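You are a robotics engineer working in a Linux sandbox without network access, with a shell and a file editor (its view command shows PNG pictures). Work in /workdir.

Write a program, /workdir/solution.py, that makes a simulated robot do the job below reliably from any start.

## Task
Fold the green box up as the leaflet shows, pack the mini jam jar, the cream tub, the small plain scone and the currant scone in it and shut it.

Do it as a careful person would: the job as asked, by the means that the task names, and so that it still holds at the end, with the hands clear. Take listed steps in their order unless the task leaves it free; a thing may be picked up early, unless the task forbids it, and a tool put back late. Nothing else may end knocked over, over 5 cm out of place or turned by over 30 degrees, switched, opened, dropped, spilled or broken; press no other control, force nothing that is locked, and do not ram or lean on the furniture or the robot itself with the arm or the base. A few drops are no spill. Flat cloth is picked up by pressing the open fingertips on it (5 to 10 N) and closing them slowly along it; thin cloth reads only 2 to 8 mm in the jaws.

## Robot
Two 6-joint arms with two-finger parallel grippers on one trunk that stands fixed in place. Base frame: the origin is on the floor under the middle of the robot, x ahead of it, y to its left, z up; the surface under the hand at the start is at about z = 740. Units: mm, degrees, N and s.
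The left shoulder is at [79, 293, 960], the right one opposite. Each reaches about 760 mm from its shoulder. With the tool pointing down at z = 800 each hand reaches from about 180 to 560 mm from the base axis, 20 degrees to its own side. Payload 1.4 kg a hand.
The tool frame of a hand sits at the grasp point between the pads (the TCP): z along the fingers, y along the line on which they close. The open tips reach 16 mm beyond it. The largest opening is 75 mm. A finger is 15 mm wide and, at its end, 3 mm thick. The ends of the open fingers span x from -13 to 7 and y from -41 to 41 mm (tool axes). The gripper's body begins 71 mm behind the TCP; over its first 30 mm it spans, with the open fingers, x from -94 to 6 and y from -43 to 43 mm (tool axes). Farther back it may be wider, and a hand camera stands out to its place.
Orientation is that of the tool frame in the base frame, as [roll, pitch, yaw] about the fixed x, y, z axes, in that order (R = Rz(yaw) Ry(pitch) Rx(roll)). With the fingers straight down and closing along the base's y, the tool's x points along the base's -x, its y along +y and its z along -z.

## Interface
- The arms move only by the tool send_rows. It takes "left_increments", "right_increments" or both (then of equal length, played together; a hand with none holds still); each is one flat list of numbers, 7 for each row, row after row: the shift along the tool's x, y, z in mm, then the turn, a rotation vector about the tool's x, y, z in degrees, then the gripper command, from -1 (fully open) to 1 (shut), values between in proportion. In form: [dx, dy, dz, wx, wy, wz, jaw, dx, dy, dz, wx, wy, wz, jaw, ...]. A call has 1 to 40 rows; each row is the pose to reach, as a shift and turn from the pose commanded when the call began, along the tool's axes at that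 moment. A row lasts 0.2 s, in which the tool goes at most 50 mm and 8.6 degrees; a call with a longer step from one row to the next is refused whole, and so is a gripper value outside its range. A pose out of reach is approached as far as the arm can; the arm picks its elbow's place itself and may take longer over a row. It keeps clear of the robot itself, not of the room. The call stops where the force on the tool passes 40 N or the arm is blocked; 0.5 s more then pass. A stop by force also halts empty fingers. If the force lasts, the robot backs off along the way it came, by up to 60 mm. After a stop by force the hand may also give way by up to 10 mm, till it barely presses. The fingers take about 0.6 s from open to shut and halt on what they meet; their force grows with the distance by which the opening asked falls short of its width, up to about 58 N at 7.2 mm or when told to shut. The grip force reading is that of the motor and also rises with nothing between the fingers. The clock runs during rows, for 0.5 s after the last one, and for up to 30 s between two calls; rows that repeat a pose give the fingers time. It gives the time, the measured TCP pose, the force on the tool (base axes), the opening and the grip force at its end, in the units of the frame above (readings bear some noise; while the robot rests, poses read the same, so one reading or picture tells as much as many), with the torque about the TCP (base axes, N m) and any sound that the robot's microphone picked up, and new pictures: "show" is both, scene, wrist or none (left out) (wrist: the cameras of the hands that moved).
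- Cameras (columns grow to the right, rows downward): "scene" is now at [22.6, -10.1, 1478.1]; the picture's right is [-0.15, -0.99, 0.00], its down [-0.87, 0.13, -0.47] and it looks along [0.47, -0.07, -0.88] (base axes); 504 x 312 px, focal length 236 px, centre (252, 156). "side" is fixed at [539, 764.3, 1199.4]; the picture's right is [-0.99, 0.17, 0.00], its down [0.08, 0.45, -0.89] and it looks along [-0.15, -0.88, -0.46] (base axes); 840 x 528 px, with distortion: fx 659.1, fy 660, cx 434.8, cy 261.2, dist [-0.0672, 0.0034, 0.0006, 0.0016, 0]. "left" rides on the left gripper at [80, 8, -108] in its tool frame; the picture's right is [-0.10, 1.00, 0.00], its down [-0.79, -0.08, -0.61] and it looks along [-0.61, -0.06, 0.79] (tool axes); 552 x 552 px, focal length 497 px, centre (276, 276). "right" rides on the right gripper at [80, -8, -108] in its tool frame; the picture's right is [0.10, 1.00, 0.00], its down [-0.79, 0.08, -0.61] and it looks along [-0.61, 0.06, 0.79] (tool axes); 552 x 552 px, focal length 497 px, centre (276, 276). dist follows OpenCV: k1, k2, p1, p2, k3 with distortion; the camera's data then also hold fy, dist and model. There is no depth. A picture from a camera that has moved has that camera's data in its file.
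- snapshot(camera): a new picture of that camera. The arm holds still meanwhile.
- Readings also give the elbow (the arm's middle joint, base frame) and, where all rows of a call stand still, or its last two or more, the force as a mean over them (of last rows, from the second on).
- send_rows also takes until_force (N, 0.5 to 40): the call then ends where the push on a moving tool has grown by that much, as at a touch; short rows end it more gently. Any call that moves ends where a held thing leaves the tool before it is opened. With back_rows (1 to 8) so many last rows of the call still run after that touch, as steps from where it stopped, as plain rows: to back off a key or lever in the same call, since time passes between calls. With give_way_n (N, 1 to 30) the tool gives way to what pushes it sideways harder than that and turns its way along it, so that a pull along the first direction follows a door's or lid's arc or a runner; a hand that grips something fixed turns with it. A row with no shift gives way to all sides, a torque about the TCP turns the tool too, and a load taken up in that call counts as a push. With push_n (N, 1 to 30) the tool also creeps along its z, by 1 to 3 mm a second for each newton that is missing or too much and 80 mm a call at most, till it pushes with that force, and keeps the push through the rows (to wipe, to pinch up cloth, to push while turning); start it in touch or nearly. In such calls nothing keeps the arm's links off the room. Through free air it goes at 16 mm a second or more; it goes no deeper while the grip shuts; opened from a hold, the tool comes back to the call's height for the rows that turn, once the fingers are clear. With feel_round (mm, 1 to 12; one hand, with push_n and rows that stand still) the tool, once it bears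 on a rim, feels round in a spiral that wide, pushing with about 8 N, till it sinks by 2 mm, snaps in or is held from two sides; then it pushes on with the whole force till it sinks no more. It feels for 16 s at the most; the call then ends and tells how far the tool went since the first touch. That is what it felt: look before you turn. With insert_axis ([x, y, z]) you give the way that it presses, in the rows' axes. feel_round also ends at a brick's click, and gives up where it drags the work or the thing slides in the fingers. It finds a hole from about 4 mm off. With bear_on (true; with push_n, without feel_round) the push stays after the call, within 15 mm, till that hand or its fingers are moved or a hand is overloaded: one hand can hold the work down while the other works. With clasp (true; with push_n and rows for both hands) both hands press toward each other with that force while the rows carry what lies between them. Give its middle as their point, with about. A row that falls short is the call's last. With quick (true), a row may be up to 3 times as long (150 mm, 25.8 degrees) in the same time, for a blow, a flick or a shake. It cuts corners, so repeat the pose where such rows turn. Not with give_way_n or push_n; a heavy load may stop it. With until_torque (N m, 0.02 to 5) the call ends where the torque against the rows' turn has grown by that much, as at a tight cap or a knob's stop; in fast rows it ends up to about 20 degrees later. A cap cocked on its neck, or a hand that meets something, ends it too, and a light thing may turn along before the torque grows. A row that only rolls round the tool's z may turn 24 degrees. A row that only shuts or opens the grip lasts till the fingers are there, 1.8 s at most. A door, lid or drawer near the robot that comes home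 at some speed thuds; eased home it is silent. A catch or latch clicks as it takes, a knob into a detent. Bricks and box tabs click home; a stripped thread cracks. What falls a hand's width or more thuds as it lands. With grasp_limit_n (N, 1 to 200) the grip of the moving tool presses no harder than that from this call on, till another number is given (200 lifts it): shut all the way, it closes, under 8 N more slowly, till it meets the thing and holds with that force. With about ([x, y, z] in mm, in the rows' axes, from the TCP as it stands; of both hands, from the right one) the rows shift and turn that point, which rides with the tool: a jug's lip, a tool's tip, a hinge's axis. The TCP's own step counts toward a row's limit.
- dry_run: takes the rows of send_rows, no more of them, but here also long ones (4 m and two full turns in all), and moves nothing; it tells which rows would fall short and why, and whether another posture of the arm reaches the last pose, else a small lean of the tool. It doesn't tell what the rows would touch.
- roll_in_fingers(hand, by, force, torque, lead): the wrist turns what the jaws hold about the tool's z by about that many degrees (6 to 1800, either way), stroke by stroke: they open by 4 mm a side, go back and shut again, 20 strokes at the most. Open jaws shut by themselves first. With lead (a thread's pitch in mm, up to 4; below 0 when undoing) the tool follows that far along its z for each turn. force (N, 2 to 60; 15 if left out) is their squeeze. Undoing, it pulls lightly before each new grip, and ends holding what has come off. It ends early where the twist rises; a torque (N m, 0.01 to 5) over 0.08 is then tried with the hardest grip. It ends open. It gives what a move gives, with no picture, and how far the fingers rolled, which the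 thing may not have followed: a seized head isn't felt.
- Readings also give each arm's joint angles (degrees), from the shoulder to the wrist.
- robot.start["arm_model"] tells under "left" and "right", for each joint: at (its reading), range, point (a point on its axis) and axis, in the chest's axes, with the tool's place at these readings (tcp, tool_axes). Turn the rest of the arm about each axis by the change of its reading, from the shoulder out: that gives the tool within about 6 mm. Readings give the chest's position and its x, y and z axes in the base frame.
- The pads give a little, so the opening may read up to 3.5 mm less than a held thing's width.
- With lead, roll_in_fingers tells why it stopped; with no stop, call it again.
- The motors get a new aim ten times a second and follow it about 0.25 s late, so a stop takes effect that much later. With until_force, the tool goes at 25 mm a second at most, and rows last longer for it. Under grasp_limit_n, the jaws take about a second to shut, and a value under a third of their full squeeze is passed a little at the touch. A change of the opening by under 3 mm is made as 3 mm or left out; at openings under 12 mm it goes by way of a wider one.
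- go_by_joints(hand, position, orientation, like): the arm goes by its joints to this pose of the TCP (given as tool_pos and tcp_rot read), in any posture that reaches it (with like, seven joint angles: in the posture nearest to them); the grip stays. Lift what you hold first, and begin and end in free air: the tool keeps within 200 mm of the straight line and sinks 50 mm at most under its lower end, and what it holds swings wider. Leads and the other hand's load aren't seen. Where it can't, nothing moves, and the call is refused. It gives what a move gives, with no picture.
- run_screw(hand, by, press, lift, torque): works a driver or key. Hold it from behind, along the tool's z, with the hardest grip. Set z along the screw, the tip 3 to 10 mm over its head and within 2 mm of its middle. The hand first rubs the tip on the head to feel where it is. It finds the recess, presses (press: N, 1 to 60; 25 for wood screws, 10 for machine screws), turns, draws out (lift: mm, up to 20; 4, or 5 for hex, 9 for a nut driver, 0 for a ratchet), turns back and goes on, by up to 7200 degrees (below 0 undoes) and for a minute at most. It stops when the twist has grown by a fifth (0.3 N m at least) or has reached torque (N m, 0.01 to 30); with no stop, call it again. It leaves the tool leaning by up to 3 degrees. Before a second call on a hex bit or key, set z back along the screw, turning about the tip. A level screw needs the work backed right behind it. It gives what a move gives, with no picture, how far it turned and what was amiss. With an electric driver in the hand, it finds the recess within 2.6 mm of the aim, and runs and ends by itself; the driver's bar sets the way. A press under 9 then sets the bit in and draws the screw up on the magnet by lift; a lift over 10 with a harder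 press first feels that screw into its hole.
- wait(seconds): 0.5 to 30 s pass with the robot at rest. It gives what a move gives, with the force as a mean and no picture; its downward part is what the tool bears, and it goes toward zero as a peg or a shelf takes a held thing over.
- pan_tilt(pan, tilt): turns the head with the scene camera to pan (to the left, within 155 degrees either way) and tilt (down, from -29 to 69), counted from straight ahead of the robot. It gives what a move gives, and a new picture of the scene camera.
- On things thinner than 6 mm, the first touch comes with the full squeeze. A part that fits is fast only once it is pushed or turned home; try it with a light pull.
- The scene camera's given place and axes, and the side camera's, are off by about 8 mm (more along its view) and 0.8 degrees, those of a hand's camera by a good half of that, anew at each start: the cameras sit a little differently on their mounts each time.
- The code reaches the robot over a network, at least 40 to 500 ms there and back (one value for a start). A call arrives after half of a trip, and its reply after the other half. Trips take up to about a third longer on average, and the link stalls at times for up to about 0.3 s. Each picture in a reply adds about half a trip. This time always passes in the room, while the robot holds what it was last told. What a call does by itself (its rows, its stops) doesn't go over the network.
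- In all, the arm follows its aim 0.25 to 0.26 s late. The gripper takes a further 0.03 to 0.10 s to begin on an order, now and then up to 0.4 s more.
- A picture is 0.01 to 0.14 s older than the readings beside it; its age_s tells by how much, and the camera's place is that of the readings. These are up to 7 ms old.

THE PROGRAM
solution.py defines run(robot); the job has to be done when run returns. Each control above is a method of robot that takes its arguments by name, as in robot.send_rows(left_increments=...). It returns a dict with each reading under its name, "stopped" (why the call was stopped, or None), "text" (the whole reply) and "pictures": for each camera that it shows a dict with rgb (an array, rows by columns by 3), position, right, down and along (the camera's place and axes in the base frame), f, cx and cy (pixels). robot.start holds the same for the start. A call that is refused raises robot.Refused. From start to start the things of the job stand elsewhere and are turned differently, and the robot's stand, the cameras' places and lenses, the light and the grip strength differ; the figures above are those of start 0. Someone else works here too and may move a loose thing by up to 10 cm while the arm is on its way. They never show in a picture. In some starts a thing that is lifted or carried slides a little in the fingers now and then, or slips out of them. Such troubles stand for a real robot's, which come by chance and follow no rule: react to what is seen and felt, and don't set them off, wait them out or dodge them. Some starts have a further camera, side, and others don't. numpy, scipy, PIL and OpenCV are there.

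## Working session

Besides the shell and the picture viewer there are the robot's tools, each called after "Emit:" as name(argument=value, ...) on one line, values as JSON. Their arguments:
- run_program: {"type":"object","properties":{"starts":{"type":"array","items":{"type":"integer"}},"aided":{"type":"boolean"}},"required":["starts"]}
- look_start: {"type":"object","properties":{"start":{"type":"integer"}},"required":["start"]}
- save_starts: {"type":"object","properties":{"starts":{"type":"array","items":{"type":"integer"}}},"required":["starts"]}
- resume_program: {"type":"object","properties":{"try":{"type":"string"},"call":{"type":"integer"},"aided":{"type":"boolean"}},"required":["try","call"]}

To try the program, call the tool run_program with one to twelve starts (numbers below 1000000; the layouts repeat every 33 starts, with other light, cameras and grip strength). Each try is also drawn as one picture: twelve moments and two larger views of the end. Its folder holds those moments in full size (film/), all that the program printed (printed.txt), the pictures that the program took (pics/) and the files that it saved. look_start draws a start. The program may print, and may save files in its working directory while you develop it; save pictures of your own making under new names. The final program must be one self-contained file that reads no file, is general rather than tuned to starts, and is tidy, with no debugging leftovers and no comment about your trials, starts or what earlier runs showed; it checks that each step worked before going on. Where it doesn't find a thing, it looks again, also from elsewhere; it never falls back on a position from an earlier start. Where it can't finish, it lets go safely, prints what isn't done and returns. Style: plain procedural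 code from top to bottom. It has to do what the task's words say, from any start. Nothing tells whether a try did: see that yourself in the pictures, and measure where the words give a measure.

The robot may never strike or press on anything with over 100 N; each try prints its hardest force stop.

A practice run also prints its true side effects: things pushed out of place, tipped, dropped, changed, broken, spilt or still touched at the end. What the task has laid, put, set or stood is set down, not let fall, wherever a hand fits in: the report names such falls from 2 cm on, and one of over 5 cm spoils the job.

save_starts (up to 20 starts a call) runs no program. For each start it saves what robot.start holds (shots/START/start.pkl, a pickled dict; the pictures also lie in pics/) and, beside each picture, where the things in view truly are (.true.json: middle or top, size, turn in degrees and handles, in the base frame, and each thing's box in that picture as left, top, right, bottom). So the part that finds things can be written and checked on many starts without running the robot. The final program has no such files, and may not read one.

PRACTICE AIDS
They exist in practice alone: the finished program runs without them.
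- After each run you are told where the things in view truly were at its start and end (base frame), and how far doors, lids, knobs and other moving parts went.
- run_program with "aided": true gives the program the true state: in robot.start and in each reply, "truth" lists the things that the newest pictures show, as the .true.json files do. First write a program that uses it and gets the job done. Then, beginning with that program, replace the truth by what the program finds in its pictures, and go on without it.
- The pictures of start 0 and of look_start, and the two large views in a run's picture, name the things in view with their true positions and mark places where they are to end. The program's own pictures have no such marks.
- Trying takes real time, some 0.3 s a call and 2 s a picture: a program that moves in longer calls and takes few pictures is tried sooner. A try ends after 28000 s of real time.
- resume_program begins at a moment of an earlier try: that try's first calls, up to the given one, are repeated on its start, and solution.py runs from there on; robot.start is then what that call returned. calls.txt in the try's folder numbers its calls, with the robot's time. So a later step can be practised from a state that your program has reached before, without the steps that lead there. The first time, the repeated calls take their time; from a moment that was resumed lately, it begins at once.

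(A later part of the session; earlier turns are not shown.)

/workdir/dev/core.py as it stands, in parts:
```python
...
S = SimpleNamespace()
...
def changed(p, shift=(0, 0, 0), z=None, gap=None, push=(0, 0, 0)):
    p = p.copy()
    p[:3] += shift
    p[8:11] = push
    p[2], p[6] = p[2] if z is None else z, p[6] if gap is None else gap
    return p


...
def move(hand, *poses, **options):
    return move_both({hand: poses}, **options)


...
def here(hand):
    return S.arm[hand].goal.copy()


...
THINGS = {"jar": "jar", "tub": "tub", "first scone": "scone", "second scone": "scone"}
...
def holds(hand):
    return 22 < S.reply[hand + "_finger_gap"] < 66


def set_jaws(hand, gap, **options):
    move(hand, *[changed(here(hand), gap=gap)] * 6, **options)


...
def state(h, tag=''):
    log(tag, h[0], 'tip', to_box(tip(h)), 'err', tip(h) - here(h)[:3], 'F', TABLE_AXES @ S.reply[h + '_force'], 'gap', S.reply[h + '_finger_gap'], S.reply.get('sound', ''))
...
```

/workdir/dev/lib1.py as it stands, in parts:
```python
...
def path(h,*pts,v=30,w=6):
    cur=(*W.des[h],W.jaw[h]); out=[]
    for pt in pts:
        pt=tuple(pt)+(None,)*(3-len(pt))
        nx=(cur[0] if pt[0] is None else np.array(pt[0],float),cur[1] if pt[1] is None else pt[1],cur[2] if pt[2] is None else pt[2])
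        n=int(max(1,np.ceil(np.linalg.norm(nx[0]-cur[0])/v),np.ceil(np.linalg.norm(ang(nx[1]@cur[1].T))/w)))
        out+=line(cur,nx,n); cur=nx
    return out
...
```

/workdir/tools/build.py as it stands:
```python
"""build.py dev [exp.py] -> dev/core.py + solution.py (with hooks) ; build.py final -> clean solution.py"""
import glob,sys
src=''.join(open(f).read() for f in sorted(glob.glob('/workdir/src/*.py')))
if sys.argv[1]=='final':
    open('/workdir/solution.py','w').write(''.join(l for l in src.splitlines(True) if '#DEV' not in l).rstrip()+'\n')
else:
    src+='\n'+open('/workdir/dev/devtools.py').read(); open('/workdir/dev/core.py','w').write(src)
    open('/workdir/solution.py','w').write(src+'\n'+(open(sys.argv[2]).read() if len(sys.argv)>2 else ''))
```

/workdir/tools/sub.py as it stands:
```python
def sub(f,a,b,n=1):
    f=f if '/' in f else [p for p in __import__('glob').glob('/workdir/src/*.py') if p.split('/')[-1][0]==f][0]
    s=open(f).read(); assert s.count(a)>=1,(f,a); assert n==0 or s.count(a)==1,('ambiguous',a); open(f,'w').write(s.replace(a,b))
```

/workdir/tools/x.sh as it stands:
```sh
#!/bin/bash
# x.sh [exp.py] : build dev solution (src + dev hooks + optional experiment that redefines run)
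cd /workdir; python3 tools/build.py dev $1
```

```bash
cd /workdir && cat > /tmp/ed.py <<'EOF'
import sys
sys.path.insert(0,'tools')
from sub import sub
sub('e', '''# For each kind of thing: its radius, the band of heights in which it has its colour, and the grip for it.
KINDS = {"jar": (21.5, 30, 42, 20), "tub": (26, 30, 35, 10), "scone": (24.5, 20, 34, 4)}
''', '''# For each kind of thing: its radius and the band of heights in which it has its colour.
KINDS = {"jar": (21.5, 30, 42), "tub": (26, 30, 35), "scone": (24.5, 20, 34)}
''')
sub('e', 'radius, low, top, _ = KINDS[kind]', 'radius, low, top = KINDS[kind]')
sub('f', '''TIPS_UP = 12
''', '''TIPS_UP = 12
# For each kind of thing: the force of the grip, and how much further the jaws may close once they have it.
GRIPS = {"jar": (20, 75), "tub": (10, 75), "scone": (4, 2.5)}
''')
sub('f', '''def grip(hand, name, p):
''', '''def clamp(hand, name):
    """Shut the jaws on a thing, and keep them from digging into a soft one if it slides later."""
    force, further = GRIPS[THINGS[name]]
    set_jaws(hand, 0, grasp_limit_n=force)
    S.arm[hand].goal[6] = max(S.reply[hand + "_finger_gap"] - further, 0)
    state(hand, "closed " + name)  #DEV


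def bring(hand, name, *poses, step=22):
    """Take the held thing through poses. Returns whether it is still in the jaws."""
    if holds(hand):
        gap = here(hand)[6]
        move(hand, *[changed(p, gap=gap) for p in poses], step=step, spin=5)
        if S.reply[hand + "_finger_gap"] < gap + 0.6:
            clamp(hand, name)
    return holds(hand)


def grip(hand, name, p):
''')
sub('f', '''        set_jaws(hand, 0, grasp_limit_n=KINDS[THINGS[name]][3])
        state(hand, "closed " + name)  #DEV
        move(hand, changed(p, z=58, gap=0), step=12)
        if holds(hand):
            S.held = hand, name, p
''', '''        clamp(hand, name)
        if bring(hand, name, changed(p, z=58), step=12):
            S.held = hand, name, p
''')
sub('f', '''def bring(hand, *poses, step=22):
    """Take the held thing through poses. Returns whether it is still in the jaws."""
    if holds(hand):
        move(hand, *[changed(p, gap=0) for p in poses], step=step, spin=5)
    return holds(hand)


''', '')
sub('f', '    return bring(hand, *poses)', '    return bring(hand, name, *poses)')
sub('f', '    bring(hand, *poses[:-1], changed', '    bring(hand, name, *poses[:-1], changed')
sub('f', 'arrived = bring(hand, changed', 'arrived = bring(hand, name, changed')
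sub('h', '    bring(hand, beside, over)', '    bring(hand, name, beside, over)')
EOF
python3 /tmp/ed.py && python3 - <<'EOF'
s=open('/workdir/dev/sim.py').read()
s=s.replace("        if g<1:\n            near","        if g<1 or (W.held[h] and g<45):\n            near")
open('/workdir/dev/sim.py','w').write(s)
EOF
grep -n "bring(" src/*.py; tools/x.sh && timeout 500 python3 dev/sim.py all 0 2>&1 | tail -8
```

```text
src/f_carry.py:251:def bring(hand, name, *poses, step=22):
src/f_carry.py:269:        if bring(hand, name, changed(p, z=58), step=12):
src/f_carry.py:304:    return bring(hand, name, *poses)
src/f_carry.py:309:    bring(hand, name, *poses[:-1], changed(poses[-1], 12 * Z), step=12)
src/f_carry.py:310:    arrived = bring(hand, name, changed(poses[-1], -Z), step=4)
src/h_shut.py:25:    bring(hand, name, beside, over)
0 site [(30, 388, 0), (25, 388, 0), (25, 395, 0), (25, 400, 0), [27, 58]] drags 2 parks 4 rows 3019 calls 325 
```

Emit:
run_program(starts=[672,673,674,675,676,677,678,679,680,681,682,683], aided=true)

```text
start 672: the program ran to its end; ended at 1075 s after 471 calls; force stops 0; side effects: none; picture: runs/107_start672/film.png
truly, at the start (base frame, mm): green box middle [367.0, -13.0, 741.0], turned -82.0 degrees; mini jam jar middle [324.0, -343.0, 761.0], turned 73.0 degrees; green box inside top [371.0, -12.0, 743.0], turned -82.0 degrees; cream tub middle [479.0, -371.0, 757.0], turned -134.0 degrees; small plain scone middle [545.0, 155.0, 761.0], turned 162.0 degrees; currant scone middle [440.0, 213.0, 758.0], turned 109.0 degrees; green box right wall top middle [391.0, -184.0, 741.0], turned to 0.0 degrees (shut 90.0, open 0.0); green box right outer wall middle [386.0, -148.0, 741.0], turned to 0.0 degrees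 (shut 90.0, open 0.0); green box right inner wall middle [396.0, -219.0, 741.0], turned to 0.0 degrees (shut 90.0, open 0.0); green box right front ear middle [292.0, -152.0, 741.0], turned to -0.0 degrees (shut 90.0, open 0.0); green box right back ear middle [477.0, -126.0, 741.0], turned to 0.0 degrees (shut 90.0, open 0.0); green box left front ear middle [257.0, 101.0, 741.0], turned to -0.0 degrees (shut 90.0, open 0.0); green box front wall middle [273.0, -26.0, 741.0], turned to 0.0 degrees (shut 90.0, open 0.0); green box left outer wall middle [348.0, 122.0, 741.0], turned to -0.0 degrees (shut 90.0, open 0.0); green box left wall top middle [343.0, 158.0, 741.0], turned to -0.0 degrees (shut 90.0, open 0.0); green box left inner wall middle [338.0, 194.0, 741.0], turned to 0.0 degrees (shut 90.0, open 0.0)
truly, at the end (base frame, mm): green box middle [389.0, -31.0, 741.0], turned -91.0 degrees; mini jam jar middle [415.0, 9.0, 764.0], turned 103.0 degrees; green box inside top [393.0, -31.0, 743.0], turned -91.0 degrees; cream tub middle [411.0, -52.0, 760.0], turned -126.0 degrees; small plain scone middle [364.0, -74.0, 761.0], turned 175.0 degrees; currant scone middle [368.0, -14.0, 761.0], turned 122.0 degrees; striped candy cane middle [299.0, 384.0, 786.0], turned -90.0 degrees; pointed fir biscuit middle [349.0, 422.0, 791.0], turned -90.0 degrees; gingerbread fence middle [299.0, 468.0, 770.0], turned -90.0 degrees; gingerbread chimney middle [399.0, 387.0, 784.0], turned -90.0 degrees; flat-topped fir biscuit middle [349.0, 518.0, 785.0], turned -90.0 degrees; gingerbread side wall middle [399.0, 501.0, 784.0], turned -90.0 degrees; red door biscuit middle [299.0, 551.0, 777.0], turned -90.0 degrees; gingerbread roof panel middle [449.0, 470.0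, 798.0], turned -90.0 degrees; slotted biscuit stand middle [399.0, 470.0, 751.0], turned -90.0 degrees; doorway gable middle [499.0, 470.0, 815.0], turned -90.0 degrees
truly, parts that move: green box right wall top turns from 90 (shut) to 0 (open) degrees: 0 at the start, 0 to 98.6 on the way, 81.4 at the end; green box right outer wall turns from 90 (shut) to 0 (open) degrees: 0 at the start, 0 to 90.4 on the way, 89.6 at the end; green box right inner wall turns from 90 (shut) to 0 (open) degrees: 0 at the start, 0 to 108.1 on the way, 97.9 at the end; green box right front ear turns from 90 (shut) to 0 (open) degrees: -0 at the start, -73.4 to 172 on the way, 89.6 at the end; green box right back ear turns from 90 (shut) to 0 (open) degrees: 0 at the start, 0 to 172 on the way, 89.6 at the end; green box left front ear turns from 90 (shut) to 0 (open) degrees: -0 at the start, -73.4 to 172 on the way, 89.7 at the end; green box front wall turns from 90 (shut) to 0 (open) degrees: 0 at the start, 0 to 159.9 on the way, 89.2 at the end; green box left outer wall turns from 90 (shut) to 0 (open) degrees: -0 at the start, -0 to 90.4 on the way, 89.6 at the end

start 673: the program ran to its end; ended at 1108 s after 511 calls; force stops 0; side effects: none; picture: runs/107_start673/film.png
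truly, at the start (base frame, mm): green box middle [320.0, -7.0, 741.0], turned -108.0 degrees; mini jam jar middle [527.0, -205.0, 761.0], turned 76.0 degrees; green box inside top [324.0, -8.0, 743.0], turned -108.0 degrees; cream tub middle [434.0, -286.0, 757.0], turned 33.0 degrees; small plain scone middle [387.0, 321.0, 758.0], turned 10.0 degrees; currant scone middle [572.0, 281.0, 758.0], turned 140.0 degrees; green box right outer wall middle [279.0, -137.0, 741.0], turned to 0.0 degrees (shut 90.0, open 0.0); green box right wall top middle [268.0, -171.0, 741.0], turned to 0.0 degrees (shut 90.0, open 0.0); green box right back ear middle [371.0, -156.0, 741.0], turned to 0.0 degrees (shut 90.0, open 0.0); green box right inner wall middle [257.0, -206.0, 741.0], turned to 0.0 degrees (shut 90.0, open 0.0); green box left front ear middle [270.0, 143.0, 741.0], turned to -0.0 degrees (shut 90.0, open 0.0); green box left outer wall middle [361.0, 123.0, 741.0], turned to 0.0 degrees (shut 90.0, open 0.0); green box left wall top middle [372.0, 158.0, 741.0], turned to 0.0 degrees (shut 90.0, open 0.0); green box right front ear middle [193.0, -100.0, 741.0], turned to -0.0 degrees (shut 90.0, open 0.0); green box back wall middle [411.0, -35.0, 741.0], turned to -0.0 degrees (shut 90.0, open 0.0); green box left inner wall middle [383.0, 192.0, 741.0], turned to 0.0 degrees (shut 90.0, open 0.0)
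truly, at the end (base frame, mm): green box middle [389.0, 11.0, 741.0], turned -89.0 degrees; mini jam jar middle [409.0, -8.0, 764.0], turned 65.0 degrees; green box inside top [393.0, 11.0, 743.0], turned -89.0 degrees; cream tub middle [365.0, -37.0, 760.0], turned 31.0 degrees; small plain scone middle [406.0, 54.0, 761.0], turned 13.0 degrees; currant scone middle [362.0, 28.0, 761.0], turned -171.0 degrees; striped candy cane middle [299.0, 434.0, 786.0], turned -90.0 degrees; pointed fir biscuit middle [349.0, 472.0, 791.0], turned -90.0 degrees; gingerbread chimney middle [399.0, 437.0, 784.0], turned -90.0 degrees; gingerbread fence middle [299.0, 518.0, 770.0], turned -90.0 degrees; flat-topped fir biscuit middle [349.0, 568.0, 785.0], turned -90.0 degrees; gingerbread side wall middle [399.0, 551.0, 784.0], turned -90.0 degrees; gingerbread roof panel middle [449.0, 520.0, 798.0], turned -90.0 degrees; red door biscuit middle [299.0, 601.0, 777.0], turned -90.0 degrees; slotted biscuit stand middle [399.0, 520.0, 751.0], turned -90.0 degrees; doorway gable middle [499.0, 520.0, 815.0], turned -90.0 degrees
truly, parts that move: green box right outer wall turns from 90 (shut) to 0 (open) degrees: 0 at the start, -0.1 to 90.4 on the way, 89.6 at the end; green box right wall top turns from 90 (shut) to 0 (open) degrees: 0 at the start, 0 to 98.4 on the way, 81.6 at the end; green box right back ear turns from 90 (shut) to 0 (open) degrees: 0 at the start, 0 to 172 on the way, 89.6 at the end; green box right inner wall turns from 90 (shut) to 0 (open) degrees: 0 at the start, 0 to 107.6 on the way, 97.7 at the end; green box left front ear turns from 90 (shut) to 0 (open) degrees: -0 at the start, -57.6 to 172 on the way, 89.6 at the end; green box left outer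 wall turns from 90 (shut) to 0 (open) degrees: 0 at the start, 0 to 90.4 on the way, 89.6 at the end; green box left wall top turns from 90 (shut) to 0 (open) degrees: 0 at the start, 0 to 98.6 on the way, 83.3 at the end; green box right front ear turns from 90 (shut) to 0 (open) degrees: -0 at the start, -57.6 to 172 on the way, 89.5 at the end

start 674: the program ran to its end; ended at 1017 s after 463 calls; force stops 0; side effects: none; picture: runs/107_start674/film.png
truly, at the start (base frame, mm): green box middle [405.0, -33.0, 741.0], turned -87.0 degrees; mini jam jar middle [544.0, -250.0, 761.0], turned -159.0 degrees; green box inside top [409.0, -32.0, 743.0], turned -87.0 degrees; cream tub middle [544.0, -432.0, 757.0], turned -12.0 degrees; small plain scone middle [523.0, 219.0, 758.0], turned 166.0 degrees; currant scone middle [344.0, 275.0, 758.0], turned 103.0 degrees; green box left front ear middle [306.0, 90.0, 741.0], turned to -0.0 degrees (shut 90.0, open 0.0); green box left wall top middle [396.0, 140.0, 741.0], turned to 0.0 degrees (shut 90.0, open 0.0); green box left outer wall middle [398.0, 104.0, 741.0], turned to 0.0 degrees (shut 90.0, open 0.0); green box left inner wall middle [394.0, 176.0, 741.0], turned to 0.0 degrees (shut 90.0, open 0.0); green box front wall middle [311.0, -38.0, 741.0], turned to 0.0 degrees (shut 90.0, open 0.0); green box left back ear middle [492.0, 100.0, 741.0], turned to 0.0 degrees (shut 90.0, open 0.0); striped candy cane middle [349.0, 384.0, 786.0], turned -90.0 degrees; green box back wall middle [500.0, -27.0, 741.0], turned to -0.0 degrees (shut 90.0, open 0.0); gingerbread chimney middle [449.0, 387.0, 784.0], turned -90.0 degrees; green box left lid wing middle [587.0, 94.0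, 741.0], turned to 0.0 degrees (shut 90.0, open 0.0)
truly, at the end (base frame, mm): green box middle [404.0, -28.0, 741.0], turned -90.0 degrees; mini jam jar middle [425.0, 14.0, 764.0], turned -161.0 degrees; green box inside top [408.0, -28.0, 743.0], turned -90.0 degrees; cream tub middle [427.0, -47.0, 760.0], turned 4.0 degrees; small plain scone middle [378.0, -12.0, 761.0], turned 175.0 degrees; currant scone middle [382.0, -72.0, 761.0], turned 124.0 degrees; striped candy cane middle [349.0, 384.0, 786.0], turned -90.0 degrees; pointed fir biscuit middle [399.0, 422.0, 791.0], turned -90.0 degrees; gingerbread fence middle [349.0, 468.0, 770.0], turned -90.0 degrees; gingerbread chimney middle [449.0, 387.0, 784.0], turned -90.0 degrees; flat-topped fir biscuit middle [399.0, 518.0, 785.0], turned -90.0 degrees; red door biscuit middle [349.0, 551.0, 777.0], turned -90.0 degrees; gingerbread side wall middle [449.0, 501.0, 784.0], turned -90.0 degrees; gingerbread roof panel middle [499.0, 470.0, 798.0], turned -90.0 degrees; slotted biscuit stand middle [449.0, 470.0, 751.0], turned -90.0 degrees; doorway gable middle [549.0, 470.0, 815.0], turned -90.0 degrees
truly, parts that move: green box left front ear turns from 90 (shut) to 0 (open) degrees: -0 at the start, -74.9 to 172 on the way, 89.6 at the end; green box left wall top turns from 90 (shut) to 0 (open) degrees: 0 at the start, -0.4 to 98.5 on the way, 81.3 at the end; green box left outer wall turns from 90 (shut) to 0 (open) degrees: 0 at the start, 0 to 90.4 on the way, 89.6 at the end; green box left inner wall turns from 90 (shut) to 0 (open) degrees: 0 at the start, -0.3 to 107.6 on the way, 98 at the end; green box front wall turns from 90 (shut) to 0 (open) degrees: 0 at the start, 0 to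 160.4 on the way, 89.2 at the end; green box left back ear turns from 90 (shut) to 0 (open) degrees: 0 at the start, -1.2 to 171.3 on the way, 89.6 at the end; green box back wall turns from 90 (shut) to 0 (open) degrees: -0 at the start, -0 to 91.1 on the way, 91.1 at the end; green box left lid wing turns from 90 (shut) to 0 (open) degrees: 0 at the start, 0 to 172 on the way, 91.3 at the end

start 675: the program ran to its end; ended at 930 s after 470 calls; force stops 0; side effects: none; picture: runs/107_start675/film.png
truly, at the start (base frame, mm): green box middle [419.0, -14.0, 741.0], turned -95.0 degrees; mini jam jar middle [561.0, -213.0, 761.0], turned 58.0 degrees; green box inside top [423.0, -14.0, 743.0], turned -95.0 degrees; cream tub middle [494.0, -301.0, 757.0], turned 26.0 degrees; small plain scone middle [524.0, 263.0, 758.0], turned -17.0 degrees; currant scone middle [493.0, 391.0, 758.0], turned 132.0 degrees; green box left front ear middle [337.0, 122.0, 741.0], turned to -0.0 degrees (shut 90.0, open 0.0); green box left outer wall middle [431.0, 122.0, 741.0], turned to 0.0 degrees (shut 90.0, open 0.0); green box left wall top middle [434.0, 159.0, 741.0], turned to 0.0 degrees (shut 90.0, open 0.0); green box left inner wall middle [437.0, 194.0, 741.0], turned to 0.0 degrees (shut 90.0, open 0.0); green box front wall middle [325.0, -5.0, 741.0], turned to 0.0 degrees (shut 90.0, open 0.0); green box left back ear middle [523.0, 105.0, 741.0], turned to 0.0 degrees (shut 90.0, open 0.0); green box back wall middle [513.0, -22.0, 741.0], turned to -0.0 degrees (shut 90.0, open 0.0); green box right front ear middle [314.0, -132.0, 741.0], turned to -0.0 degrees (shut 90.0, open 0.0); green box right inner wall middle [400.0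, -221.0, 741.0], turned to 0.0 degrees (shut 90.0, open 0.0); green box right outer wall middle [406.0, -150.0, 741.0], turned to 0.0 degrees (shut 90.0, open 0.0)
truly, at the end (base frame, mm): green box middle [387.0, 6.0, 741.0], turned -91.0 degrees; mini jam jar middle [411.0, 47.0, 764.0], turned 50.0 degrees; green box inside top [391.0, 6.0, 743.0], turned -91.0 degrees; cream tub middle [410.0, -14.0, 760.0], turned 25.0 degrees; small plain scone middle [360.0, -36.0, 761.0], turned -14.0 degrees; currant scone middle [363.0, 25.0, 761.0], turned 140.0 degrees; striped candy cane middle [399.0, 484.0, 786.0], turned -90.0 degrees; pointed fir biscuit middle [449.0, 522.0, 791.0], turned -90.0 degrees; gingerbread fence middle [399.0, 568.0, 770.0], turned -90.0 degrees; gingerbread chimney middle [499.0, 487.0, 784.0], turned -90.0 degrees; gingerbread side wall middle [499.0, 601.0, 784.0], turned -90.0 degrees; slotted biscuit stand middle [499.0, 570.0, 751.0], turned -90.0 degrees; gingerbread roof panel middle [549.0, 570.0, 798.0], turned -90.0 degrees; green box left wall top middle [389.0, 106.0, 808.0], turned to 82.2 degrees (shut 90.0, open 0.0); green box right wall top middle [385.0, -94.0, 808.0], turned to 82.1 degrees (shut 90.0, open 0.0); green box left front ear middle [354.0, 107.0, 774.0], turned to 89.5 degrees (shut 90.0, open 0.0)
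truly, parts that move: green box left front ear turns from 90 (shut) to 0 (open) degrees: -0 at the start, -73.6 to 172 on the way, 89.5 at the end; green box left outer wall turns from 90 (shut) to 0 (open) degrees: 0 at the start, 0 to 90.4 on the way, 89.6 at the end; green box left wall top turns from 90 (shut) to 0 (open) degrees: 0 at the start, -0.3 to 98.3 on the way, 82.2 at the end; green box left inner wall turns from 90 (shut) to 0 (open) degrees: 0 at the start, -0.2 to 109.3 on the way, 97.1 at the end; green box front wall turns from 90 (shut) to 0 (open) degrees: 0 at the start, 0 to 160.1 on the way, 89.2 at the end; green box left back ear turns from 90 (shut) to 0 (open) degrees: 0 at the start, -1.2 to 171.6 on the way, 89.6 at the end; green box back wall turns from 90 (shut) to 0 (open) degrees: -0 at the start, -0 to 91.1 on the way, 91.1 at the end; green box right front ear turns from 90 (shut) to 0 (open) degrees: -0 at the start, -73.6 to 172 on the way, 89.5 at the end

start 676: the program ran to its end; ended at 908 s after 455 calls; force stops 0; side effects: none; picture: runs/107_start676/film.png
truly, at the start (base frame, mm): green box middle [431.0, -56.0, 741.0], turned -89.0 degrees; mini jam jar middle [523.0, -423.0, 761.0], turned -116.0 degrees; green box inside top [435.0, -56.0, 743.0], turned -89.0 degrees; cream tub middle [597.0, -367.0, 757.0], turned 8.0 degrees; small plain scone middle [640.0, 125.0, 758.0], turned -145.0 degrees; currant scone middle [596.0, 238.0, 758.0], turned -25.0 degrees; red door biscuit middle [399.0, 501.0, 777.0], turned -90.0 degrees; gingerbread fence middle [399.0, 418.0, 770.0], turned -90.0 degrees; flat-topped fir biscuit middle [449.0, 468.0, 785.0], turned -90.0 degrees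; green box right front ear middle [341.0, -185.0, 741.0], turned to -0.0 degrees (shut 90.0, open 0.0); striped candy cane middle [399.0, 334.0, 786.0], turned -90.0 degrees; pointed fir biscuit middle [449.0, 372.0, 791.0], turned -90.0 degrees; gingerbread side wall middle [499.0, 451.0, 784.0], turned -90.0 degrees; green box right outer wall middle [435.0, -192.0, 741.0], turned to 0.0 degrees (shut 90.0, open 0.0); green box right wall top middle [436.0, -228.0, 741.0], turned to 0.0 degrees (shut 90.0, open 0.0); green box right inner wall middle [436.0, -264.0, 741.0], turned to 0.0 degrees (shut 90.0, open 0.0)
truly, at the end (base frame, mm): green box middle [385.0, -81.0, 741.0], turned -91.0 degrees; mini jam jar middle [361.0, -127.0, 764.0], turned -103.0 degrees; green box inside top [389.0, -81.0, 743.0], turned -91.0 degrees; cream tub middle [362.0, -66.0, 760.0], turned 11.0 degrees; small plain scone middle [406.0, -99.0, 761.0], turned -130.0 degrees; currant scone middle [408.0, -37.0, 761.0], turned -15.0 degrees; striped candy cane middle [399.0, 334.0, 786.0], turned -90.0 degrees; gingerbread fence middle [399.0, 418.0, 770.0], turned -90.0 degrees; red door biscuit middle [399.0, 501.0, 777.0], turned -90.0 degrees; pointed fir biscuit middle [449.0, 372.0, 791.0], turned -90.0 degrees; flat-topped fir biscuit middle [449.0, 468.0, 785.0], turned -90.0 degrees; gingerbread side wall middle [499.0, 451.0, 784.0], turned -90.0 degrees; gingerbread chimney middle [499.0, 337.0, 784.0], turned -90.0 degrees; green box right wall top middle [384.0, -181.0, 808.0], turned to 82.4 degrees (shut 90.0, open 0.0); green box right front ear middle [349.0, -181.0, 774.0], turned to 89.5 degrees (shut 90.0, open 0.0); slotted biscuit stand middle [499.0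, 420.0, 751.0], turned -90.0 degrees
truly, parts that move: green box right front ear turns from 90 (shut) to 0 (open) degrees: -0 at the start, -76 to 172 on the way, 89.5 at the end; green box right outer wall turns from 90 (shut) to 0 (open) degrees: 0 at the start, 0 to 90.4 on the way, 89.6 at the end; green box right wall top turns from 90 (shut) to 0 (open) degrees: 0 at the start, 0 to 98.8 on the way, 82.4 at the end; green box right inner wall turns from 90 (shut) to 0 (open) degrees: 0 at the start, -0.1 to 109.3 on the way, 96.9 at the end; green box front wall turns from 90 (shut) to 0 (open) degrees: 0 at the start, 0 to 160.7 on the way, 89.2 at the end; green box right back ear turns from 90 (shut) to 0 (open) degrees: 0 at the start, 0 to 172 on the way, 89.6 at the end; green box back wall turns from 90 (shut) to 0 (open) degrees: -0 at the start, -0 to 91.1 on the way, 91.1 at the end; green box left front ear turns from 90 (shut) to 0 (open) degrees: -0 at the start, -76 to 172 on the way, 89.5 at the end

start 677: the program ran to its end; ended at 940 s after 473 calls; force stops 0; side effects: none; picture: runs/107_start677/film.png
truly, at the start (base frame, mm): green box middle [363.0, 78.0, 741.0], turned -107.0 degrees; mini jam jar middle [515.0, -260.0, 761.0], turned 152.0 degrees; green box inside top [367.0, 77.0, 743.0], turned -107.0 degrees; cream tub middle [320.0, -291.0, 757.0], turned 165.0 degrees; small plain scone middle [488.0, 379.0, 758.0], turned -37.0 degrees; currant scone middle [559.0, 293.0, 758.0], turned 16.0 degrees; striped candy cane middle [299.0, 484.0, 786.0], turned -90.0 degrees; green box right wall top middle [312.0, -87.0, 741.0], turned to 0.0 degrees (shut 90.0, open 0.0); green box right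 front ear middle [237.0, -16.0, 741.0], turned to -0.0 degrees (shut 90.0, open 0.0); green box right outer wall middle [323.0, -52.0, 741.0], turned to 0.0 degrees (shut 90.0, open 0.0); green box right inner wall middle [302.0, -121.0, 741.0], turned to 0.0 degrees (shut 90.0, open 0.0); pointed fir biscuit middle [349.0, 522.0, 791.0], turned -90.0 degrees; gingerbread fence middle [299.0, 568.0, 770.0], turned -90.0 degrees; gingerbread chimney middle [399.0, 487.0, 784.0], turned -90.0 degrees; green box right back ear middle [415.0, -71.0, 741.0], turned to 0.0 degrees (shut 90.0, open 0.0); green box front wall middle [273.0, 106.0, 741.0], turned to 0.0 degrees (shut 90.0, open 0.0)
truly, at the end (base frame, mm): green box middle [387.0, 8.0, 741.0], turned -91.0 degrees; mini jam jar middle [410.0, -13.0, 764.0], turned 147.0 degrees; green box inside top [391.0, 8.0, 743.0], turned -91.0 degrees; cream tub middle [410.0, 48.0, 760.0], turned 145.0 degrees; small plain scone middle [363.0, -35.0, 761.0], turned -48.0 degrees; currant scone middle [363.0, 26.0, 761.0], turned 15.0 degrees; striped candy cane middle [299.0, 484.0, 786.0], turned -90.0 degrees; pointed fir biscuit middle [349.0, 522.0, 791.0], turned -90.0 degrees; gingerbread chimney middle [399.0, 487.0, 784.0], turned -90.0 degrees; gingerbread fence middle [299.0, 568.0, 770.0], turned -90.0 degrees; gingerbread roof panel middle [449.0, 570.0, 798.0], turned -90.0 degrees; flat-topped fir biscuit middle [349.0, 618.0, 785.0], turned -90.0 degrees; gingerbread side wall middle [399.0, 601.0, 784.0], turned -90.0 degrees; slotted biscuit stand middle [399.0, 570.0, 751.0], turned -90.0 degrees; red door biscuit middle [299.0, 651.0, 777.0], turned -90.0 degrees; doorway gable middle [499.0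, 570.0, 815.0], turned -90.0 degrees
truly, parts that move: green box right wall top turns from 90 (shut) to 0 (open) degrees: 0 at the start, 0 to 98.4 on the way, 81.9 at the end; green box right front ear turns from 90 (shut) to 0 (open) degrees: -0 at the start, -72.3 to 172 on the way, 89.5 at the end; green box right outer wall turns from 90 (shut) to 0 (open) degrees: 0 at the start, 0 to 90.4 on the way, 89.6 at the end; green box right inner wall turns from 90 (shut) to 0 (open) degrees: 0 at the start, 0 to 105.1 on the way, 97.4 at the end; green box right back ear turns from 90 (shut) to 0 (open) degrees: 0 at the start, 0 to 172 on the way, 89.6 at the end; green box front wall turns from 90 (shut) to 0 (open) degrees: 0 at the start, 0 to 159.5 on the way, 89.2 at the end; green box left front ear turns from 90 (shut) to 0 (open) degrees: -0 at the start, -72.3 to 172 on the way, 89.6 at the end; green box back wall turns from 90 (shut) to 0 (open) degrees: -0 at the start, -0 to 91.1 on the way, 91.1 at the end

start 678: the program ran to its end; ended at 883 s after 422 calls; force stops 0; side effects: none; picture: runs/107_start678/film.png
truly, at the start (base frame, mm): green box middle [407.0, 86.0, 741.0], turned -67.0 degrees; mini jam jar middle [585.0, -174.0, 761.0], turned -96.0 degrees; green box inside top [411.0, 87.0, 743.0], turned -67.0 degrees; cream tub middle [542.0, -253.0, 757.0], turned -158.0 degrees; small plain scone middle [693.0, 331.0, 758.0], turned 124.0 degrees; currant scone middle [427.0, 429.0, 758.0], turned 156.0 degrees; green box left wall top middle [340.0, 245.0, 741.0], turned to 0.0 degrees (shut 90.0, open 0.0); green box left inner wall middle [326.0, 278.0, 741.0], turned to 0.0 degrees (shut 90.0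, open 0.0); green box left outer wall middle [354.0, 211.0, 741.0], turned to 0.0 degrees (shut 90.0, open 0.0); green box left front ear middle [272.0, 167.0, 741.0], turned to -0.0 degrees (shut 90.0, open 0.0); green box left back ear middle [444.0, 239.0, 741.0], turned to 0.0 degrees (shut 90.0, open 0.0); green box front wall middle [321.0, 49.0, 741.0], turned to 0.0 degrees (shut 90.0, open 0.0); green box back wall middle [495.0, 123.0, 741.0], turned to -0.0 degrees (shut 90.0, open 0.0); green box left lid wing middle [535.0, 266.0, 741.0], turned to 0.0 degrees (shut 90.0, open 0.0); green box lid middle [580.0, 159.0, 741.0], turned to -0.0 degrees (shut 90.0, open 0.0); striped candy cane middle [399.0, 534.0, 786.0], turned -90.0 degrees
truly, at the end (base frame, mm): green box middle [396.0, -4.0, 741.0], turned -91.0 degrees; mini jam jar middle [414.0, -23.0, 764.0], turned -111.0 degrees; green box inside top [400.0, -4.0, 743.0], turned -91.0 degrees; cream tub middle [536.0, -371.0, 757.0], turned -172.0 degrees; small plain scone middle [419.0, 39.0, 761.0], turned 123.0 degrees; currant scone middle [349.0, 686.0, 758.0], turned -168.0 degrees; striped candy cane middle [400.0, 534.0, 786.0], turned -90.0 degrees; pointed fir biscuit middle [450.0, 572.0, 791.0], turned -90.0 degrees; gingerbread chimney middle [500.0, 536.0, 784.0], turned -90.0 degrees; gingerbread fence middle [401.0, 618.0, 770.0], turned -90.0 degrees; green box left lid wing middle [462.0, 111.0, 868.0], turned to 0.0 degrees (shut 90.0, open 0.0); green box right lid wing middle [457.0, -122.0, 868.0], turned to 0.0 degrees (shut 90.0, open 0.0); flat-topped fir biscuit middle [451.0, 668.0, 785.0], turned -90.0 degrees; green box left wall top middle [398.0, 96.0, 808.0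], turned to 80.7 degrees (shut 90.0, open 0.0); red door biscuit middle [401.0, 701.0, 777.0], turned -90.0 degrees; gingerbread side wall middle [501.0, 650.0, 784.0], turned -90.0 degrees
truly, parts that move: green box left wall top turns from 90 (shut) to 0 (open) degrees: 0 at the start, 0 to 98.8 on the way, 80.7 at the end; green box left inner wall turns from 90 (shut) to 0 (open) degrees: 0 at the start, 0 to 103.2 on the way, 98.6 at the end; green box left outer wall turns from 90 (shut) to 0 (open) degrees: 0 at the start, 0 to 90.4 on the way, 89.6 at the end; green box left front ear turns from 90 (shut) to 0 (open) degrees: -0 at the start, -61.4 to 172 on the way, 89.5 at the end; green box left back ear turns from 90 (shut) to 0 (open) degrees: 0 at the start, -0.2 to 170.2 on the way, 89.5 at the end; green box front wall turns from 90 (shut) to 0 (open) degrees: 0 at the start, 0 to 156.7 on the way, 89.1 at the end; green box back wall turns from 90 (shut) to 0 (open) degrees: -0 at the start, -0 to 92.2 on the way, 89.1 at the end; green box left lid wing turns from 90 (shut) to 0 (open) degrees: 0 at the start, 0 to 0 on the way, 0 at the end
Not done: the box is not packed, shut. Reason: the first scone could not be picked up.

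start 679: the program ran to its end; ended at 951 s after 457 calls; force stops 0; side effects: none; picture: runs/107_start679/film.png
truly, at the start (base frame, mm): green box middle [438.0, 12.0, 742.0], turned -52.0 degrees; mini jam jar middle [612.0, -181.0, 763.0], turned 169.0 degrees; green box inside top [441.0, 15.0, 743.0], turned -52.0 degrees; cream tub middle [644.0, -316.0, 757.0], turned -81.0 degrees; small plain scone middle [704.0, 350.0, 758.0], turned -103.0 degrees; currant scone middle [605.0, 318.0, 758.0], turned 13.0 degrees; striped candy cane middle [449.0, 484.0, 786.0], turned -90.0 degrees; gingerbread fence middle [449.0, 568.0, 770.0], turned -90.0 degrees; red door biscuit middle [449.0, 651.0, 777.0], turned -90.0 degrees; pointed fir biscuit middle [499.0, 522.0, 791.0], turned -90.0 degrees; flat-topped fir biscuit middle [499.0, 618.0, 785.0], turned -90.0 degrees; gingerbread chimney middle [549.0, 487.0, 784.0], turned -90.0 degrees; gingerbread side wall middle [549.0, 601.0, 784.0], turned -90.0 degrees; slotted biscuit stand middle [549.0, 570.0, 751.0], turned -90.0 degrees; gingerbread roof panel middle [599.0, 570.0, 798.0], turned -90.0 degrees; doorway gable middle [649.0, 570.0, 815.0], turned -90.0 degrees
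truly, at the end (base frame, mm): green box middle [390.0, 9.0, 741.0], turned -90.0 degrees; mini jam jar middle [412.0, -11.0, 764.0], turned 157.0 degrees; green box inside top [394.0, 9.0, 743.0], turned -90.0 degrees; cream tub middle [368.0, 23.0, 760.0], turned -80.0 degrees; small plain scone middle [409.0, 52.0, 761.0], turned -125.0 degrees; currant scone middle [363.0, -38.0, 761.0], turned 9.0 degrees; striped candy cane middle [449.0, 484.0, 786.0], turned -90.0 degrees; gingerbread fence middle [449.0, 568.0, 770.0], turned -90.0 degrees; pointed fir biscuit middle [499.0, 522.0, 791.0], turned -90.0 degrees; gingerbread chimney middle [549.0, 487.0, 784.0], turned -90.0 degrees; flat-topped fir biscuit middle [499.0, 618.0, 785.0], turned -90.0 degrees; green box left wall top middle [390.0, 109.0, 808.0], turned to 81.0 degrees (shut 90.0, open 0.0); gingerbread side wall middle [549.0, 601.0, 784.0], turned -90.0 degrees; green box right wall top middle [389.0, -92.0, 808.0], turned to 82.2 degrees (shut 90.0, open 0.0); green box left front ear middle [356.0, 109.0, 774.0], turned to 89.5 degrees (shut 90.0, open 0.0); slotted biscuit stand middle [549.0, 570.0, 751.0], turned -90.0 degrees
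truly, parts that move: green box left inner wall turns from 90 (shut) to 0 (open) degrees: -0 at the start, -0.6 to 107.2 on the way, 98.3 at the end; green box left wall top turns from 90 (shut) to 0 (open) degrees: -0 at the start, -0.8 to 98.4 on the way, 81 at the end; green box left back ear turns from 90 (shut) to 0 (open) degrees: 0 at the start, -1.2 to 171.7 on the way, 89.6 at the end; green box front wall turns from 90 (shut) to 0 (open) degrees: -0 at the start, -0 to 159.5 on the way, 89.2 at the end; green box left outer wall turns from 90 (shut) to 0 (open) degrees: -0 at the start, -0 to 90.4 on the way, 89.6 at the end; green box back wall turns from 90 (shut) to 0 (open) degrees: 0 at the start, 0 to 91.1 on the way, 91.1 at the end; green box left front ear turns from 90 (shut) to 0 (open) degrees: -0 at the start, -72.2 to 172 on the way, 89.5 at the end; green box right outer wall turns from 90 (shut) to 0 (open) degrees: 0 at the start, -0.1 to 90.4 on the way, 89.6 at the end

start 680: the program ran to its end; ended at 928 s after 471 calls; force stops 0; side effects: none; picture: runs/107_start680/film.png
truly, at the start (base frame, mm): green box middle [299.0, 128.0, 741.0], turned -89.0 degrees; mini jam jar middle [521.0, -304.0, 761.0], turned 155.0 degrees; green box inside top [303.0, 128.0, 743.0], turned -89.0 degrees; cream tub middle [485.0, -123.0, 757.0], turned -170.0 degrees; small plain scone middle [552.0, 321.0, 758.0], turned -25.0 degrees; currant scone middle [481.0, 414.0, 758.0], turned 76.0 degrees; striped candy cane middle [299.0, 484.0, 786.0], turned -90.0 degrees; gingerbread fence middle [299.0, 568.0, 770.0], turned -90.0 degrees; red door biscuit middle [299.0, 651.0, 777.0], turned -90.0 degrees; flat-topped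 fir biscuit middle [349.0, 618.0, 785.0], turned -90.0 degrees; pointed fir biscuit middle [349.0, 522.0, 791.0], turned -90.0 degrees; gingerbread side wall middle [399.0, 601.0, 784.0], turned -90.0 degrees; gingerbread chimney middle [399.0, 487.0, 784.0], turned -90.0 degrees; gingerbread roof panel middle [449.0, 570.0, 798.0], turned -90.0 degrees; slotted biscuit stand middle [399.0, 570.0, 751.0], turned -90.0 degrees; doorway gable middle [499.0, 570.0, 815.0], turned -90.0 degrees
truly, at the end (base frame, mm): green box middle [384.0, 9.0, 741.0], turned -89.0 degrees; mini jam jar middle [407.0, -11.0, 764.0], turned 156.0 degrees; green box inside top [388.0, 9.0, 743.0], turned -89.0 degrees; cream tub middle [364.0, -38.0, 760.0], turned 167.0 degrees; small plain scone middle [358.0, 25.0, 761.0], turned -28.0 degrees; currant scone middle [406.0, 52.0, 761.0], turned 20.0 degrees; striped candy cane middle [299.0, 484.0, 786.0], turned -90.0 degrees; pointed fir biscuit middle [349.0, 522.0, 791.0], turned -90.0 degrees; gingerbread chimney middle [399.0, 487.0, 784.0], turned -90.0 degrees; gingerbread fence middle [299.0, 568.0, 770.0], turned -90.0 degrees; gingerbread roof panel middle [449.0, 570.0, 798.0], turned -90.0 degrees; flat-topped fir biscuit middle [349.0, 618.0, 785.0], turned -90.0 degrees; gingerbread side wall middle [399.0, 601.0, 784.0], turned -90.0 degrees; slotted biscuit stand middle [399.0, 570.0, 751.0], turned -90.0 degrees; red door biscuit middle [299.0, 651.0, 777.0], turned -90.0 degrees; doorway gable middle [499.0, 570.0, 815.0], turned -90.0 degrees
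truly, parts that move: green box left inner wall turns from 90 (shut) to 0 (open) degrees: 0 at the start, -0.2 to 110.6 on the way, 97.2 at the end; green box left wall top turns from 90 (shut) to 0 (open) degrees: 0 at the start, -0.3 to 98.4 on the way, 82.1 at the end; green box left outer wall turns from 90 (shut) to 0 (open) degrees: 0 at the start, -0.1 to 90.4 on the way, 89.6 at the end; green box front wall turns from 90 (shut) to 0 (open) degrees: 0 at the start, 0 to 158.6 on the way, 89.2 at the end; green box back wall turns from 90 (shut) to 0 (open) degrees: -0 at the start, -0 to 91.1 on the way, 91.1 at the end; green box right outer wall turns from 90 (shut) to 0 (open) degrees: 0 at the start, 0 to 90.4 on the way, 89.6 at the end; green box right front ear turns from 90 (shut) to 0 (open) degrees: -0 at the start, -68.8 to 172 on the way, 89.5 at the end; green box left front ear turns from 90 (shut) to 0 (open) degrees: -0 at the start, -68.8 to 172 on the way, 89.6 at the end

start 681: the program ran to its end; ended at 1122 s after 475 calls; force stops 1, the hardest at 40 N; side effects: none; picture: runs/107_start681/film.png
truly, at the start (base frame, mm): green box middle [354.0, -98.0, 741.0], turned -66.0 degrees; mini jam jar middle [296.0, -387.0, 761.0], turned 178.0 degrees; green box inside top [358.0, -96.0, 743.0], turned -66.0 degrees; cream tub middle [484.0, -531.0, 757.0], turned -179.0 degrees; small plain scone middle [545.0, 112.0, 758.0], turned -65.0 degrees; currant scone middle [364.0, 230.0, 758.0], turned 9.0 degrees; green box left wall top middle [284.0, 60.0, 741.0], turned to 0.0 degrees (shut 90.0, open 0.0); green box left outer wall middle [298.0, 27.0, 741.0], turned to 0.0 degrees (shut 90.0, open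 0.0); green box right front ear middle [321.0, -252.0, 741.0], turned to -0.0 degrees (shut 90.0, open 0.0); green box left inner wall middle [269.0, 93.0, 741.0], turned to 0.0 degrees (shut 90.0, open 0.0); green box right wall top middle [425.0, -256.0, 741.0], turned to 0.0 degrees (shut 90.0, open 0.0); green box right outer wall middle [410.0, -222.0, 741.0], turned to 0.0 degrees (shut 90.0, open 0.0); green box left front ear middle [217.0, -19.0, 741.0], turned to -0.0 degrees (shut 90.0, open 0.0); green box right inner wall middle [439.0, -288.0, 741.0], turned to 0.0 degrees (shut 90.0, open 0.0); green box left back ear middle [387.0, 57.0, 741.0], turned to 0.0 degrees (shut 90.0, open 0.0); green box front wall middle [268.0, -136.0, 741.0], turned to 0.0 degrees (shut 90.0, open 0.0)
truly, at the end (base frame, mm): green box middle [381.0, -75.0, 741.0], turned -90.0 degrees; mini jam jar middle [356.0, -119.0, 764.0], turned -146.0 degrees; green box inside top [385.0, -75.0, 743.0], turned -90.0 degrees; cream tub middle [405.0, -92.0, 760.0], turned 163.0 degrees; small plain scone middle [402.0, -30.0, 761.0], turned -42.0 degrees; currant scone middle [355.0, -58.0, 761.0], turned 20.0 degrees; striped candy cane middle [299.0, 334.0, 786.0], turned -90.0 degrees; gingerbread fence middle [299.0, 418.0, 770.0], turned -90.0 degrees; pointed fir biscuit middle [349.0, 372.0, 791.0], turned -90.0 degrees; flat-topped fir biscuit middle [349.0, 468.0, 785.0], turned -90.0 degrees; red door biscuit middle [299.0, 501.0, 777.0], turned -90.0 degrees; gingerbread side wall middle [399.0, 451.0, 784.0], turned -90.0 degrees; gingerbread chimney middle [399.0, 337.0, 784.0], turned -90.0 degrees; gingerbread roof panel middle [449.0, 420.0, 798.0], turned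 -90.0 degrees; slotted biscuit stand middle [399.0, 420.0, 751.0], turned -90.0 degrees; doorway gable middle [499.0, 420.0, 815.0], turned -90.0 degrees
truly, parts that move: green box left wall top turns from 90 (shut) to 0 (open) degrees: 0 at the start, -0.6 to 98.4 on the way, 83.6 at the end; green box left outer wall turns from 90 (shut) to 0 (open) degrees: 0 at the start, 0 to 90.4 on the way, 89.6 at the end; green box right front ear turns from 90 (shut) to 0 (open) degrees: -0 at the start, -68.9 to 172 on the way, 89.5 at the end; green box left inner wall turns from 90 (shut) to 0 (open) degrees: 0 at the start, -0.4 to 106.9 on the way, 95.8 at the end; green box right wall top turns from 90 (shut) to 0 (open) degrees: 0 at the start, 0 to 98.7 on the way, 82.2 at the end; green box right outer wall turns from 90 (shut) to 0 (open) degrees: 0 at the start, -0.1 to 90.4 on the way, 89.6 at the end; green box left front ear turns from 90 (shut) to 0 (open) degrees: -0 at the start, -68.9 to 172 on the way, 89.6 at the end; green box right inner wall turns from 90 (shut) to 0 (open) degrees: 0 at the start, -0.1 to 110.8 on the way, 97.1 at the end

start 682: the program ran to its end; ended at 914 s after 463 calls; force stops 0; side effects: none; picture: runs/107_start682/film.png
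truly, at the start (base frame, mm): green box middle [401.0, 99.0, 741.0], turned -122.0 degrees; mini jam jar middle [558.0, -284.0, 761.0], turned 166.0 degrees; green box inside top [405.0, 97.0, 743.0], turned -122.0 degrees; cream tub middle [392.0, -247.0, 757.0], turned 117.0 degrees; small plain scone middle [406.0, 359.0, 758.0], turned -127.0 degrees; currant scone middle [661.0, 426.0, 758.0], turned 3.0 degrees; green box right inner wall middle [291.0, -78.0, 741.0], turned to 0.0 degrees (shut 90.0, open 0.0); green box right wall top middle [310.0, -48.0, 741.0], turned to 0.0 degrees (shut 90.0, open 0.0); green box right outer wall middle [329.0, -17.0, 741.0], turned to 0.0 degrees (shut 90.0, open 0.0); green box right back ear middle [413.0, -58.0, 741.0], turned to 0.0 degrees (shut 90.0, open 0.0); green box right front ear middle [255.0, 40.0, 741.0], turned to -0.0 degrees (shut 90.0, open 0.0); green box front wall middle [321.0, 149.0, 741.0], turned to 0.0 degrees (shut 90.0, open 0.0); green box right lid wing middle [500.0, -99.0, 741.0], turned to 0.0 degrees (shut 90.0, open 0.0); green box back wall middle [482.0, 49.0, 741.0], turned to -0.0 degrees (shut 90.0, open 0.0); green box left front ear middle [389.0, 257.0, 741.0], turned to -0.0 degrees (shut 90.0, open 0.0); green box lid middle [561.0, 0.0, 741.0], turned to -0.0 degrees (shut 90.0, open 0.0)
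truly, at the end (base frame, mm): green box middle [378.0, 6.0, 741.0], turned -90.0 degrees; mini jam jar middle [354.0, 19.0, 764.0], turned 164.0 degrees; green box inside top [382.0, 6.0, 743.0], turned -90.0 degrees; cream tub middle [402.0, -15.0, 760.0], turned 109.0 degrees; small plain scone middle [354.0, -38.0, 761.0], turned -143.0 degrees; currant scone middle [397.0, 49.0, 761.0], turned -51.0 degrees; striped candy cane middle [399.0, 484.0, 786.0], turned -90.0 degrees; pointed fir biscuit middle [449.0, 522.0, 791.0], turned -90.0 degrees; gingerbread fence middle [399.0, 568.0, 770.0], turned -90.0 degrees; gingerbread chimney middle [499.0, 487.0, 784.0], turned -90.0 degrees; flat-topped fir biscuit middle [449.0, 618.0, 785.0], turned -90.0 degrees; gingerbread side wall middle [499.0, 601.0, 784.0], turned -90.0 degrees; slotted biscuit stand middle [499.0, 570.0, 751.0], turned -90.0 degrees; gingerbread roof panel middle [549.0, 570.0, 798.0], turned -90.0 degrees; green box left wall top middle [378.0, 106.0, 808.0], turned to 81.7 degrees (shut 90.0, open 0.0); green box right wall top middle [378.0, -94.0, 808.0], turned to 83.5 degrees (shut 90.0, open 0.0)
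truly, parts that move: green box right inner wall turns from 90 (shut) to 0 (open) degrees: 0 at the start, -0.1 to 107.6 on the way, 95.8 at the end; green box right wall top turns from 90 (shut) to 0 (open) degrees: 0 at the start, 0 to 98.7 on the way, 83.5 at the end; green box right outer wall turns from 90 (shut) to 0 (open) degrees: 0 at the start, 0 to 90.4 on the way, 89.6 at the end; green box right back ear turns from 90 (shut) to 0 (open) degrees: 0 at the start, 0 to 172 on the way, 89.6 at the end; green box right front ear turns from 90 (shut) to 0 (open) degrees: -0 at the start, -75.8 to 172 on the way, 89.5 at the end; green box front wall turns from 90 (shut) to 0 (open) degrees: 0 at the start, 0 to 160.7 on the way, 89.2 at the end; green box right lid wing turns from 90 (shut) to 0 (open) degrees: 0 at the start, 0 to 172 on the way, 90.9 at the end; green box back wall turns from 90 (shut) to 0 (open) degrees: -0 at the start, -0 to 91.1 on the way, 91.1 at the end

start 683: the program ran to its end; ended at 1274 s after 500 calls; force stops 0; side effects: tea plain broken; picture: runs/107_start683/film.png
truly, at the start (base frame, mm): green box middle [444.0, 213.0, 742.0], turned -59.0 degrees; mini jam jar middle [505.0, -182.0, 761.0], turned 75.0 degrees; green box inside top [447.0, 215.0, 743.0], turned -59.0 degrees; cream tub middle [433.0, -154.0, 757.0], turned -9.0 degrees; small plain scone middle [620.0, 322.0, 761.0], turned -52.0 degrees; currant scone middle [627.0, 425.0, 761.0], turned 0.0 degrees; green box left front ear middle [299.0, 275.0, 741.0], turned to 0.0 degrees (shut 90.0, open 0.0); green box left outer wall middle [374.0, 331.0, 742.0], turned to 0.0 degrees (shut 90.0, open 0.0); green box left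 wall top middle [356.0, 362.0, 742.0], turned to -0.0 degrees (shut 90.0, open 0.0); green box left inner wall middle [337.0, 393.0, 742.0], turned to 0.0 degrees (shut 90.0, open 0.0); green box front wall middle [362.0, 165.0, 741.0], turned to 0.0 degrees (shut 90.0, open 0.0); green box left back ear middle [459.0, 370.0, 742.0], turned to 0.0 degrees (shut 90.0, open 0.0); green box right front ear middle [428.0, 56.0, 742.0], turned to -0.0 degrees (shut 90.0, open 0.0); green box back wall middle [525.0, 261.0, 741.0], turned to -0.0 degrees (shut 90.0, open 0.0); striped candy cane middle [399.0, 534.0, 786.0], turned -90.0 degrees; green box left lid wing middle [546.0, 409.0, 741.0], turned to 0.0 degrees (shut 90.0, open 0.0)
truly, at the end (base frame, mm): green box middle [387.0, -1.0, 741.0], turned -89.0 degrees; mini jam jar middle [362.0, 13.0, 764.0], turned 61.0 degrees; green box inside top [391.0, -1.0, 743.0], turned -89.0 degrees; cream tub middle [363.0, -48.0, 760.0], turned -30.0 degrees; small plain scone middle [408.0, -16.0, 761.0], turned -54.0 degrees; currant scone middle [408.0, 45.0, 761.0], turned -12.0 degrees; striped candy cane middle [402.0, 536.0, 786.0], turned -90.0 degrees; pointed fir biscuit middle [452.0, 574.0, 791.0], turned -91.0 degrees; gingerbread chimney middle [501.0, 538.0, 784.0], turned -91.0 degrees; gingerbread fence middle [402.0, 621.0, 770.0], turned -91.0 degrees; green box left wall top middle [385.0, 99.0, 808.0], turned to 82.2 degrees (shut 90.0, open 0.0); flat-topped fir biscuit middle [453.0, 670.0, 785.0], turned -91.0 degrees; red door biscuit middle [403.0, 704.0, 777.0], turned -91.0 degrees; green box right wall top middle [388.0, -102.0, 808.0], turned to 84.3 degrees (shut 90.0, open 0.0);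 gingerbread side wall middle [503.0, 652.0, 784.0], turned -91.0 degrees; green box left front ear middle [351.0, 98.0, 774.0], turned to 89.6 degrees (shut 90.0, open 0.0)
truly, parts that move: green box left front ear turns from 90 (shut) to 0 (open) degrees: 0 at the start, -74 to 172 on the way, 89.6 at the end; green box left outer wall turns from 90 (shut) to 0 (open) degrees: 0 at the start, 0 to 90.4 on the way, 89.6 at the end; green box left wall top turns from 90 (shut) to 0 (open) degrees: -0 at the start, -0.3 to 98.7 on the way, 82.2 at the end; green box left inner wall turns from 90 (shut) to 0 (open) degrees: 0 at the start, -0.2 to 110.1 on the way, 97.1 at the end; green box front wall turns from 90 (shut) to 0 (open) degrees: 0 at the start, 0 to 160.1 on the way, 89.3 at the end; green box left back ear turns from 90 (shut) to 0 (open) degrees: 0 at the start, -1.2 to 170.7 on the way, 89.6 at the end; green box right front ear turns from 90 (shut) to 0 (open) degrees: -0 at the start, -74 to 172 on the way, 89.5 at the end; green box back wall turns from 90 (shut) to 0 (open) degrees: -0 at the start, -0 to 92 on the way, 91.1 at the end
```

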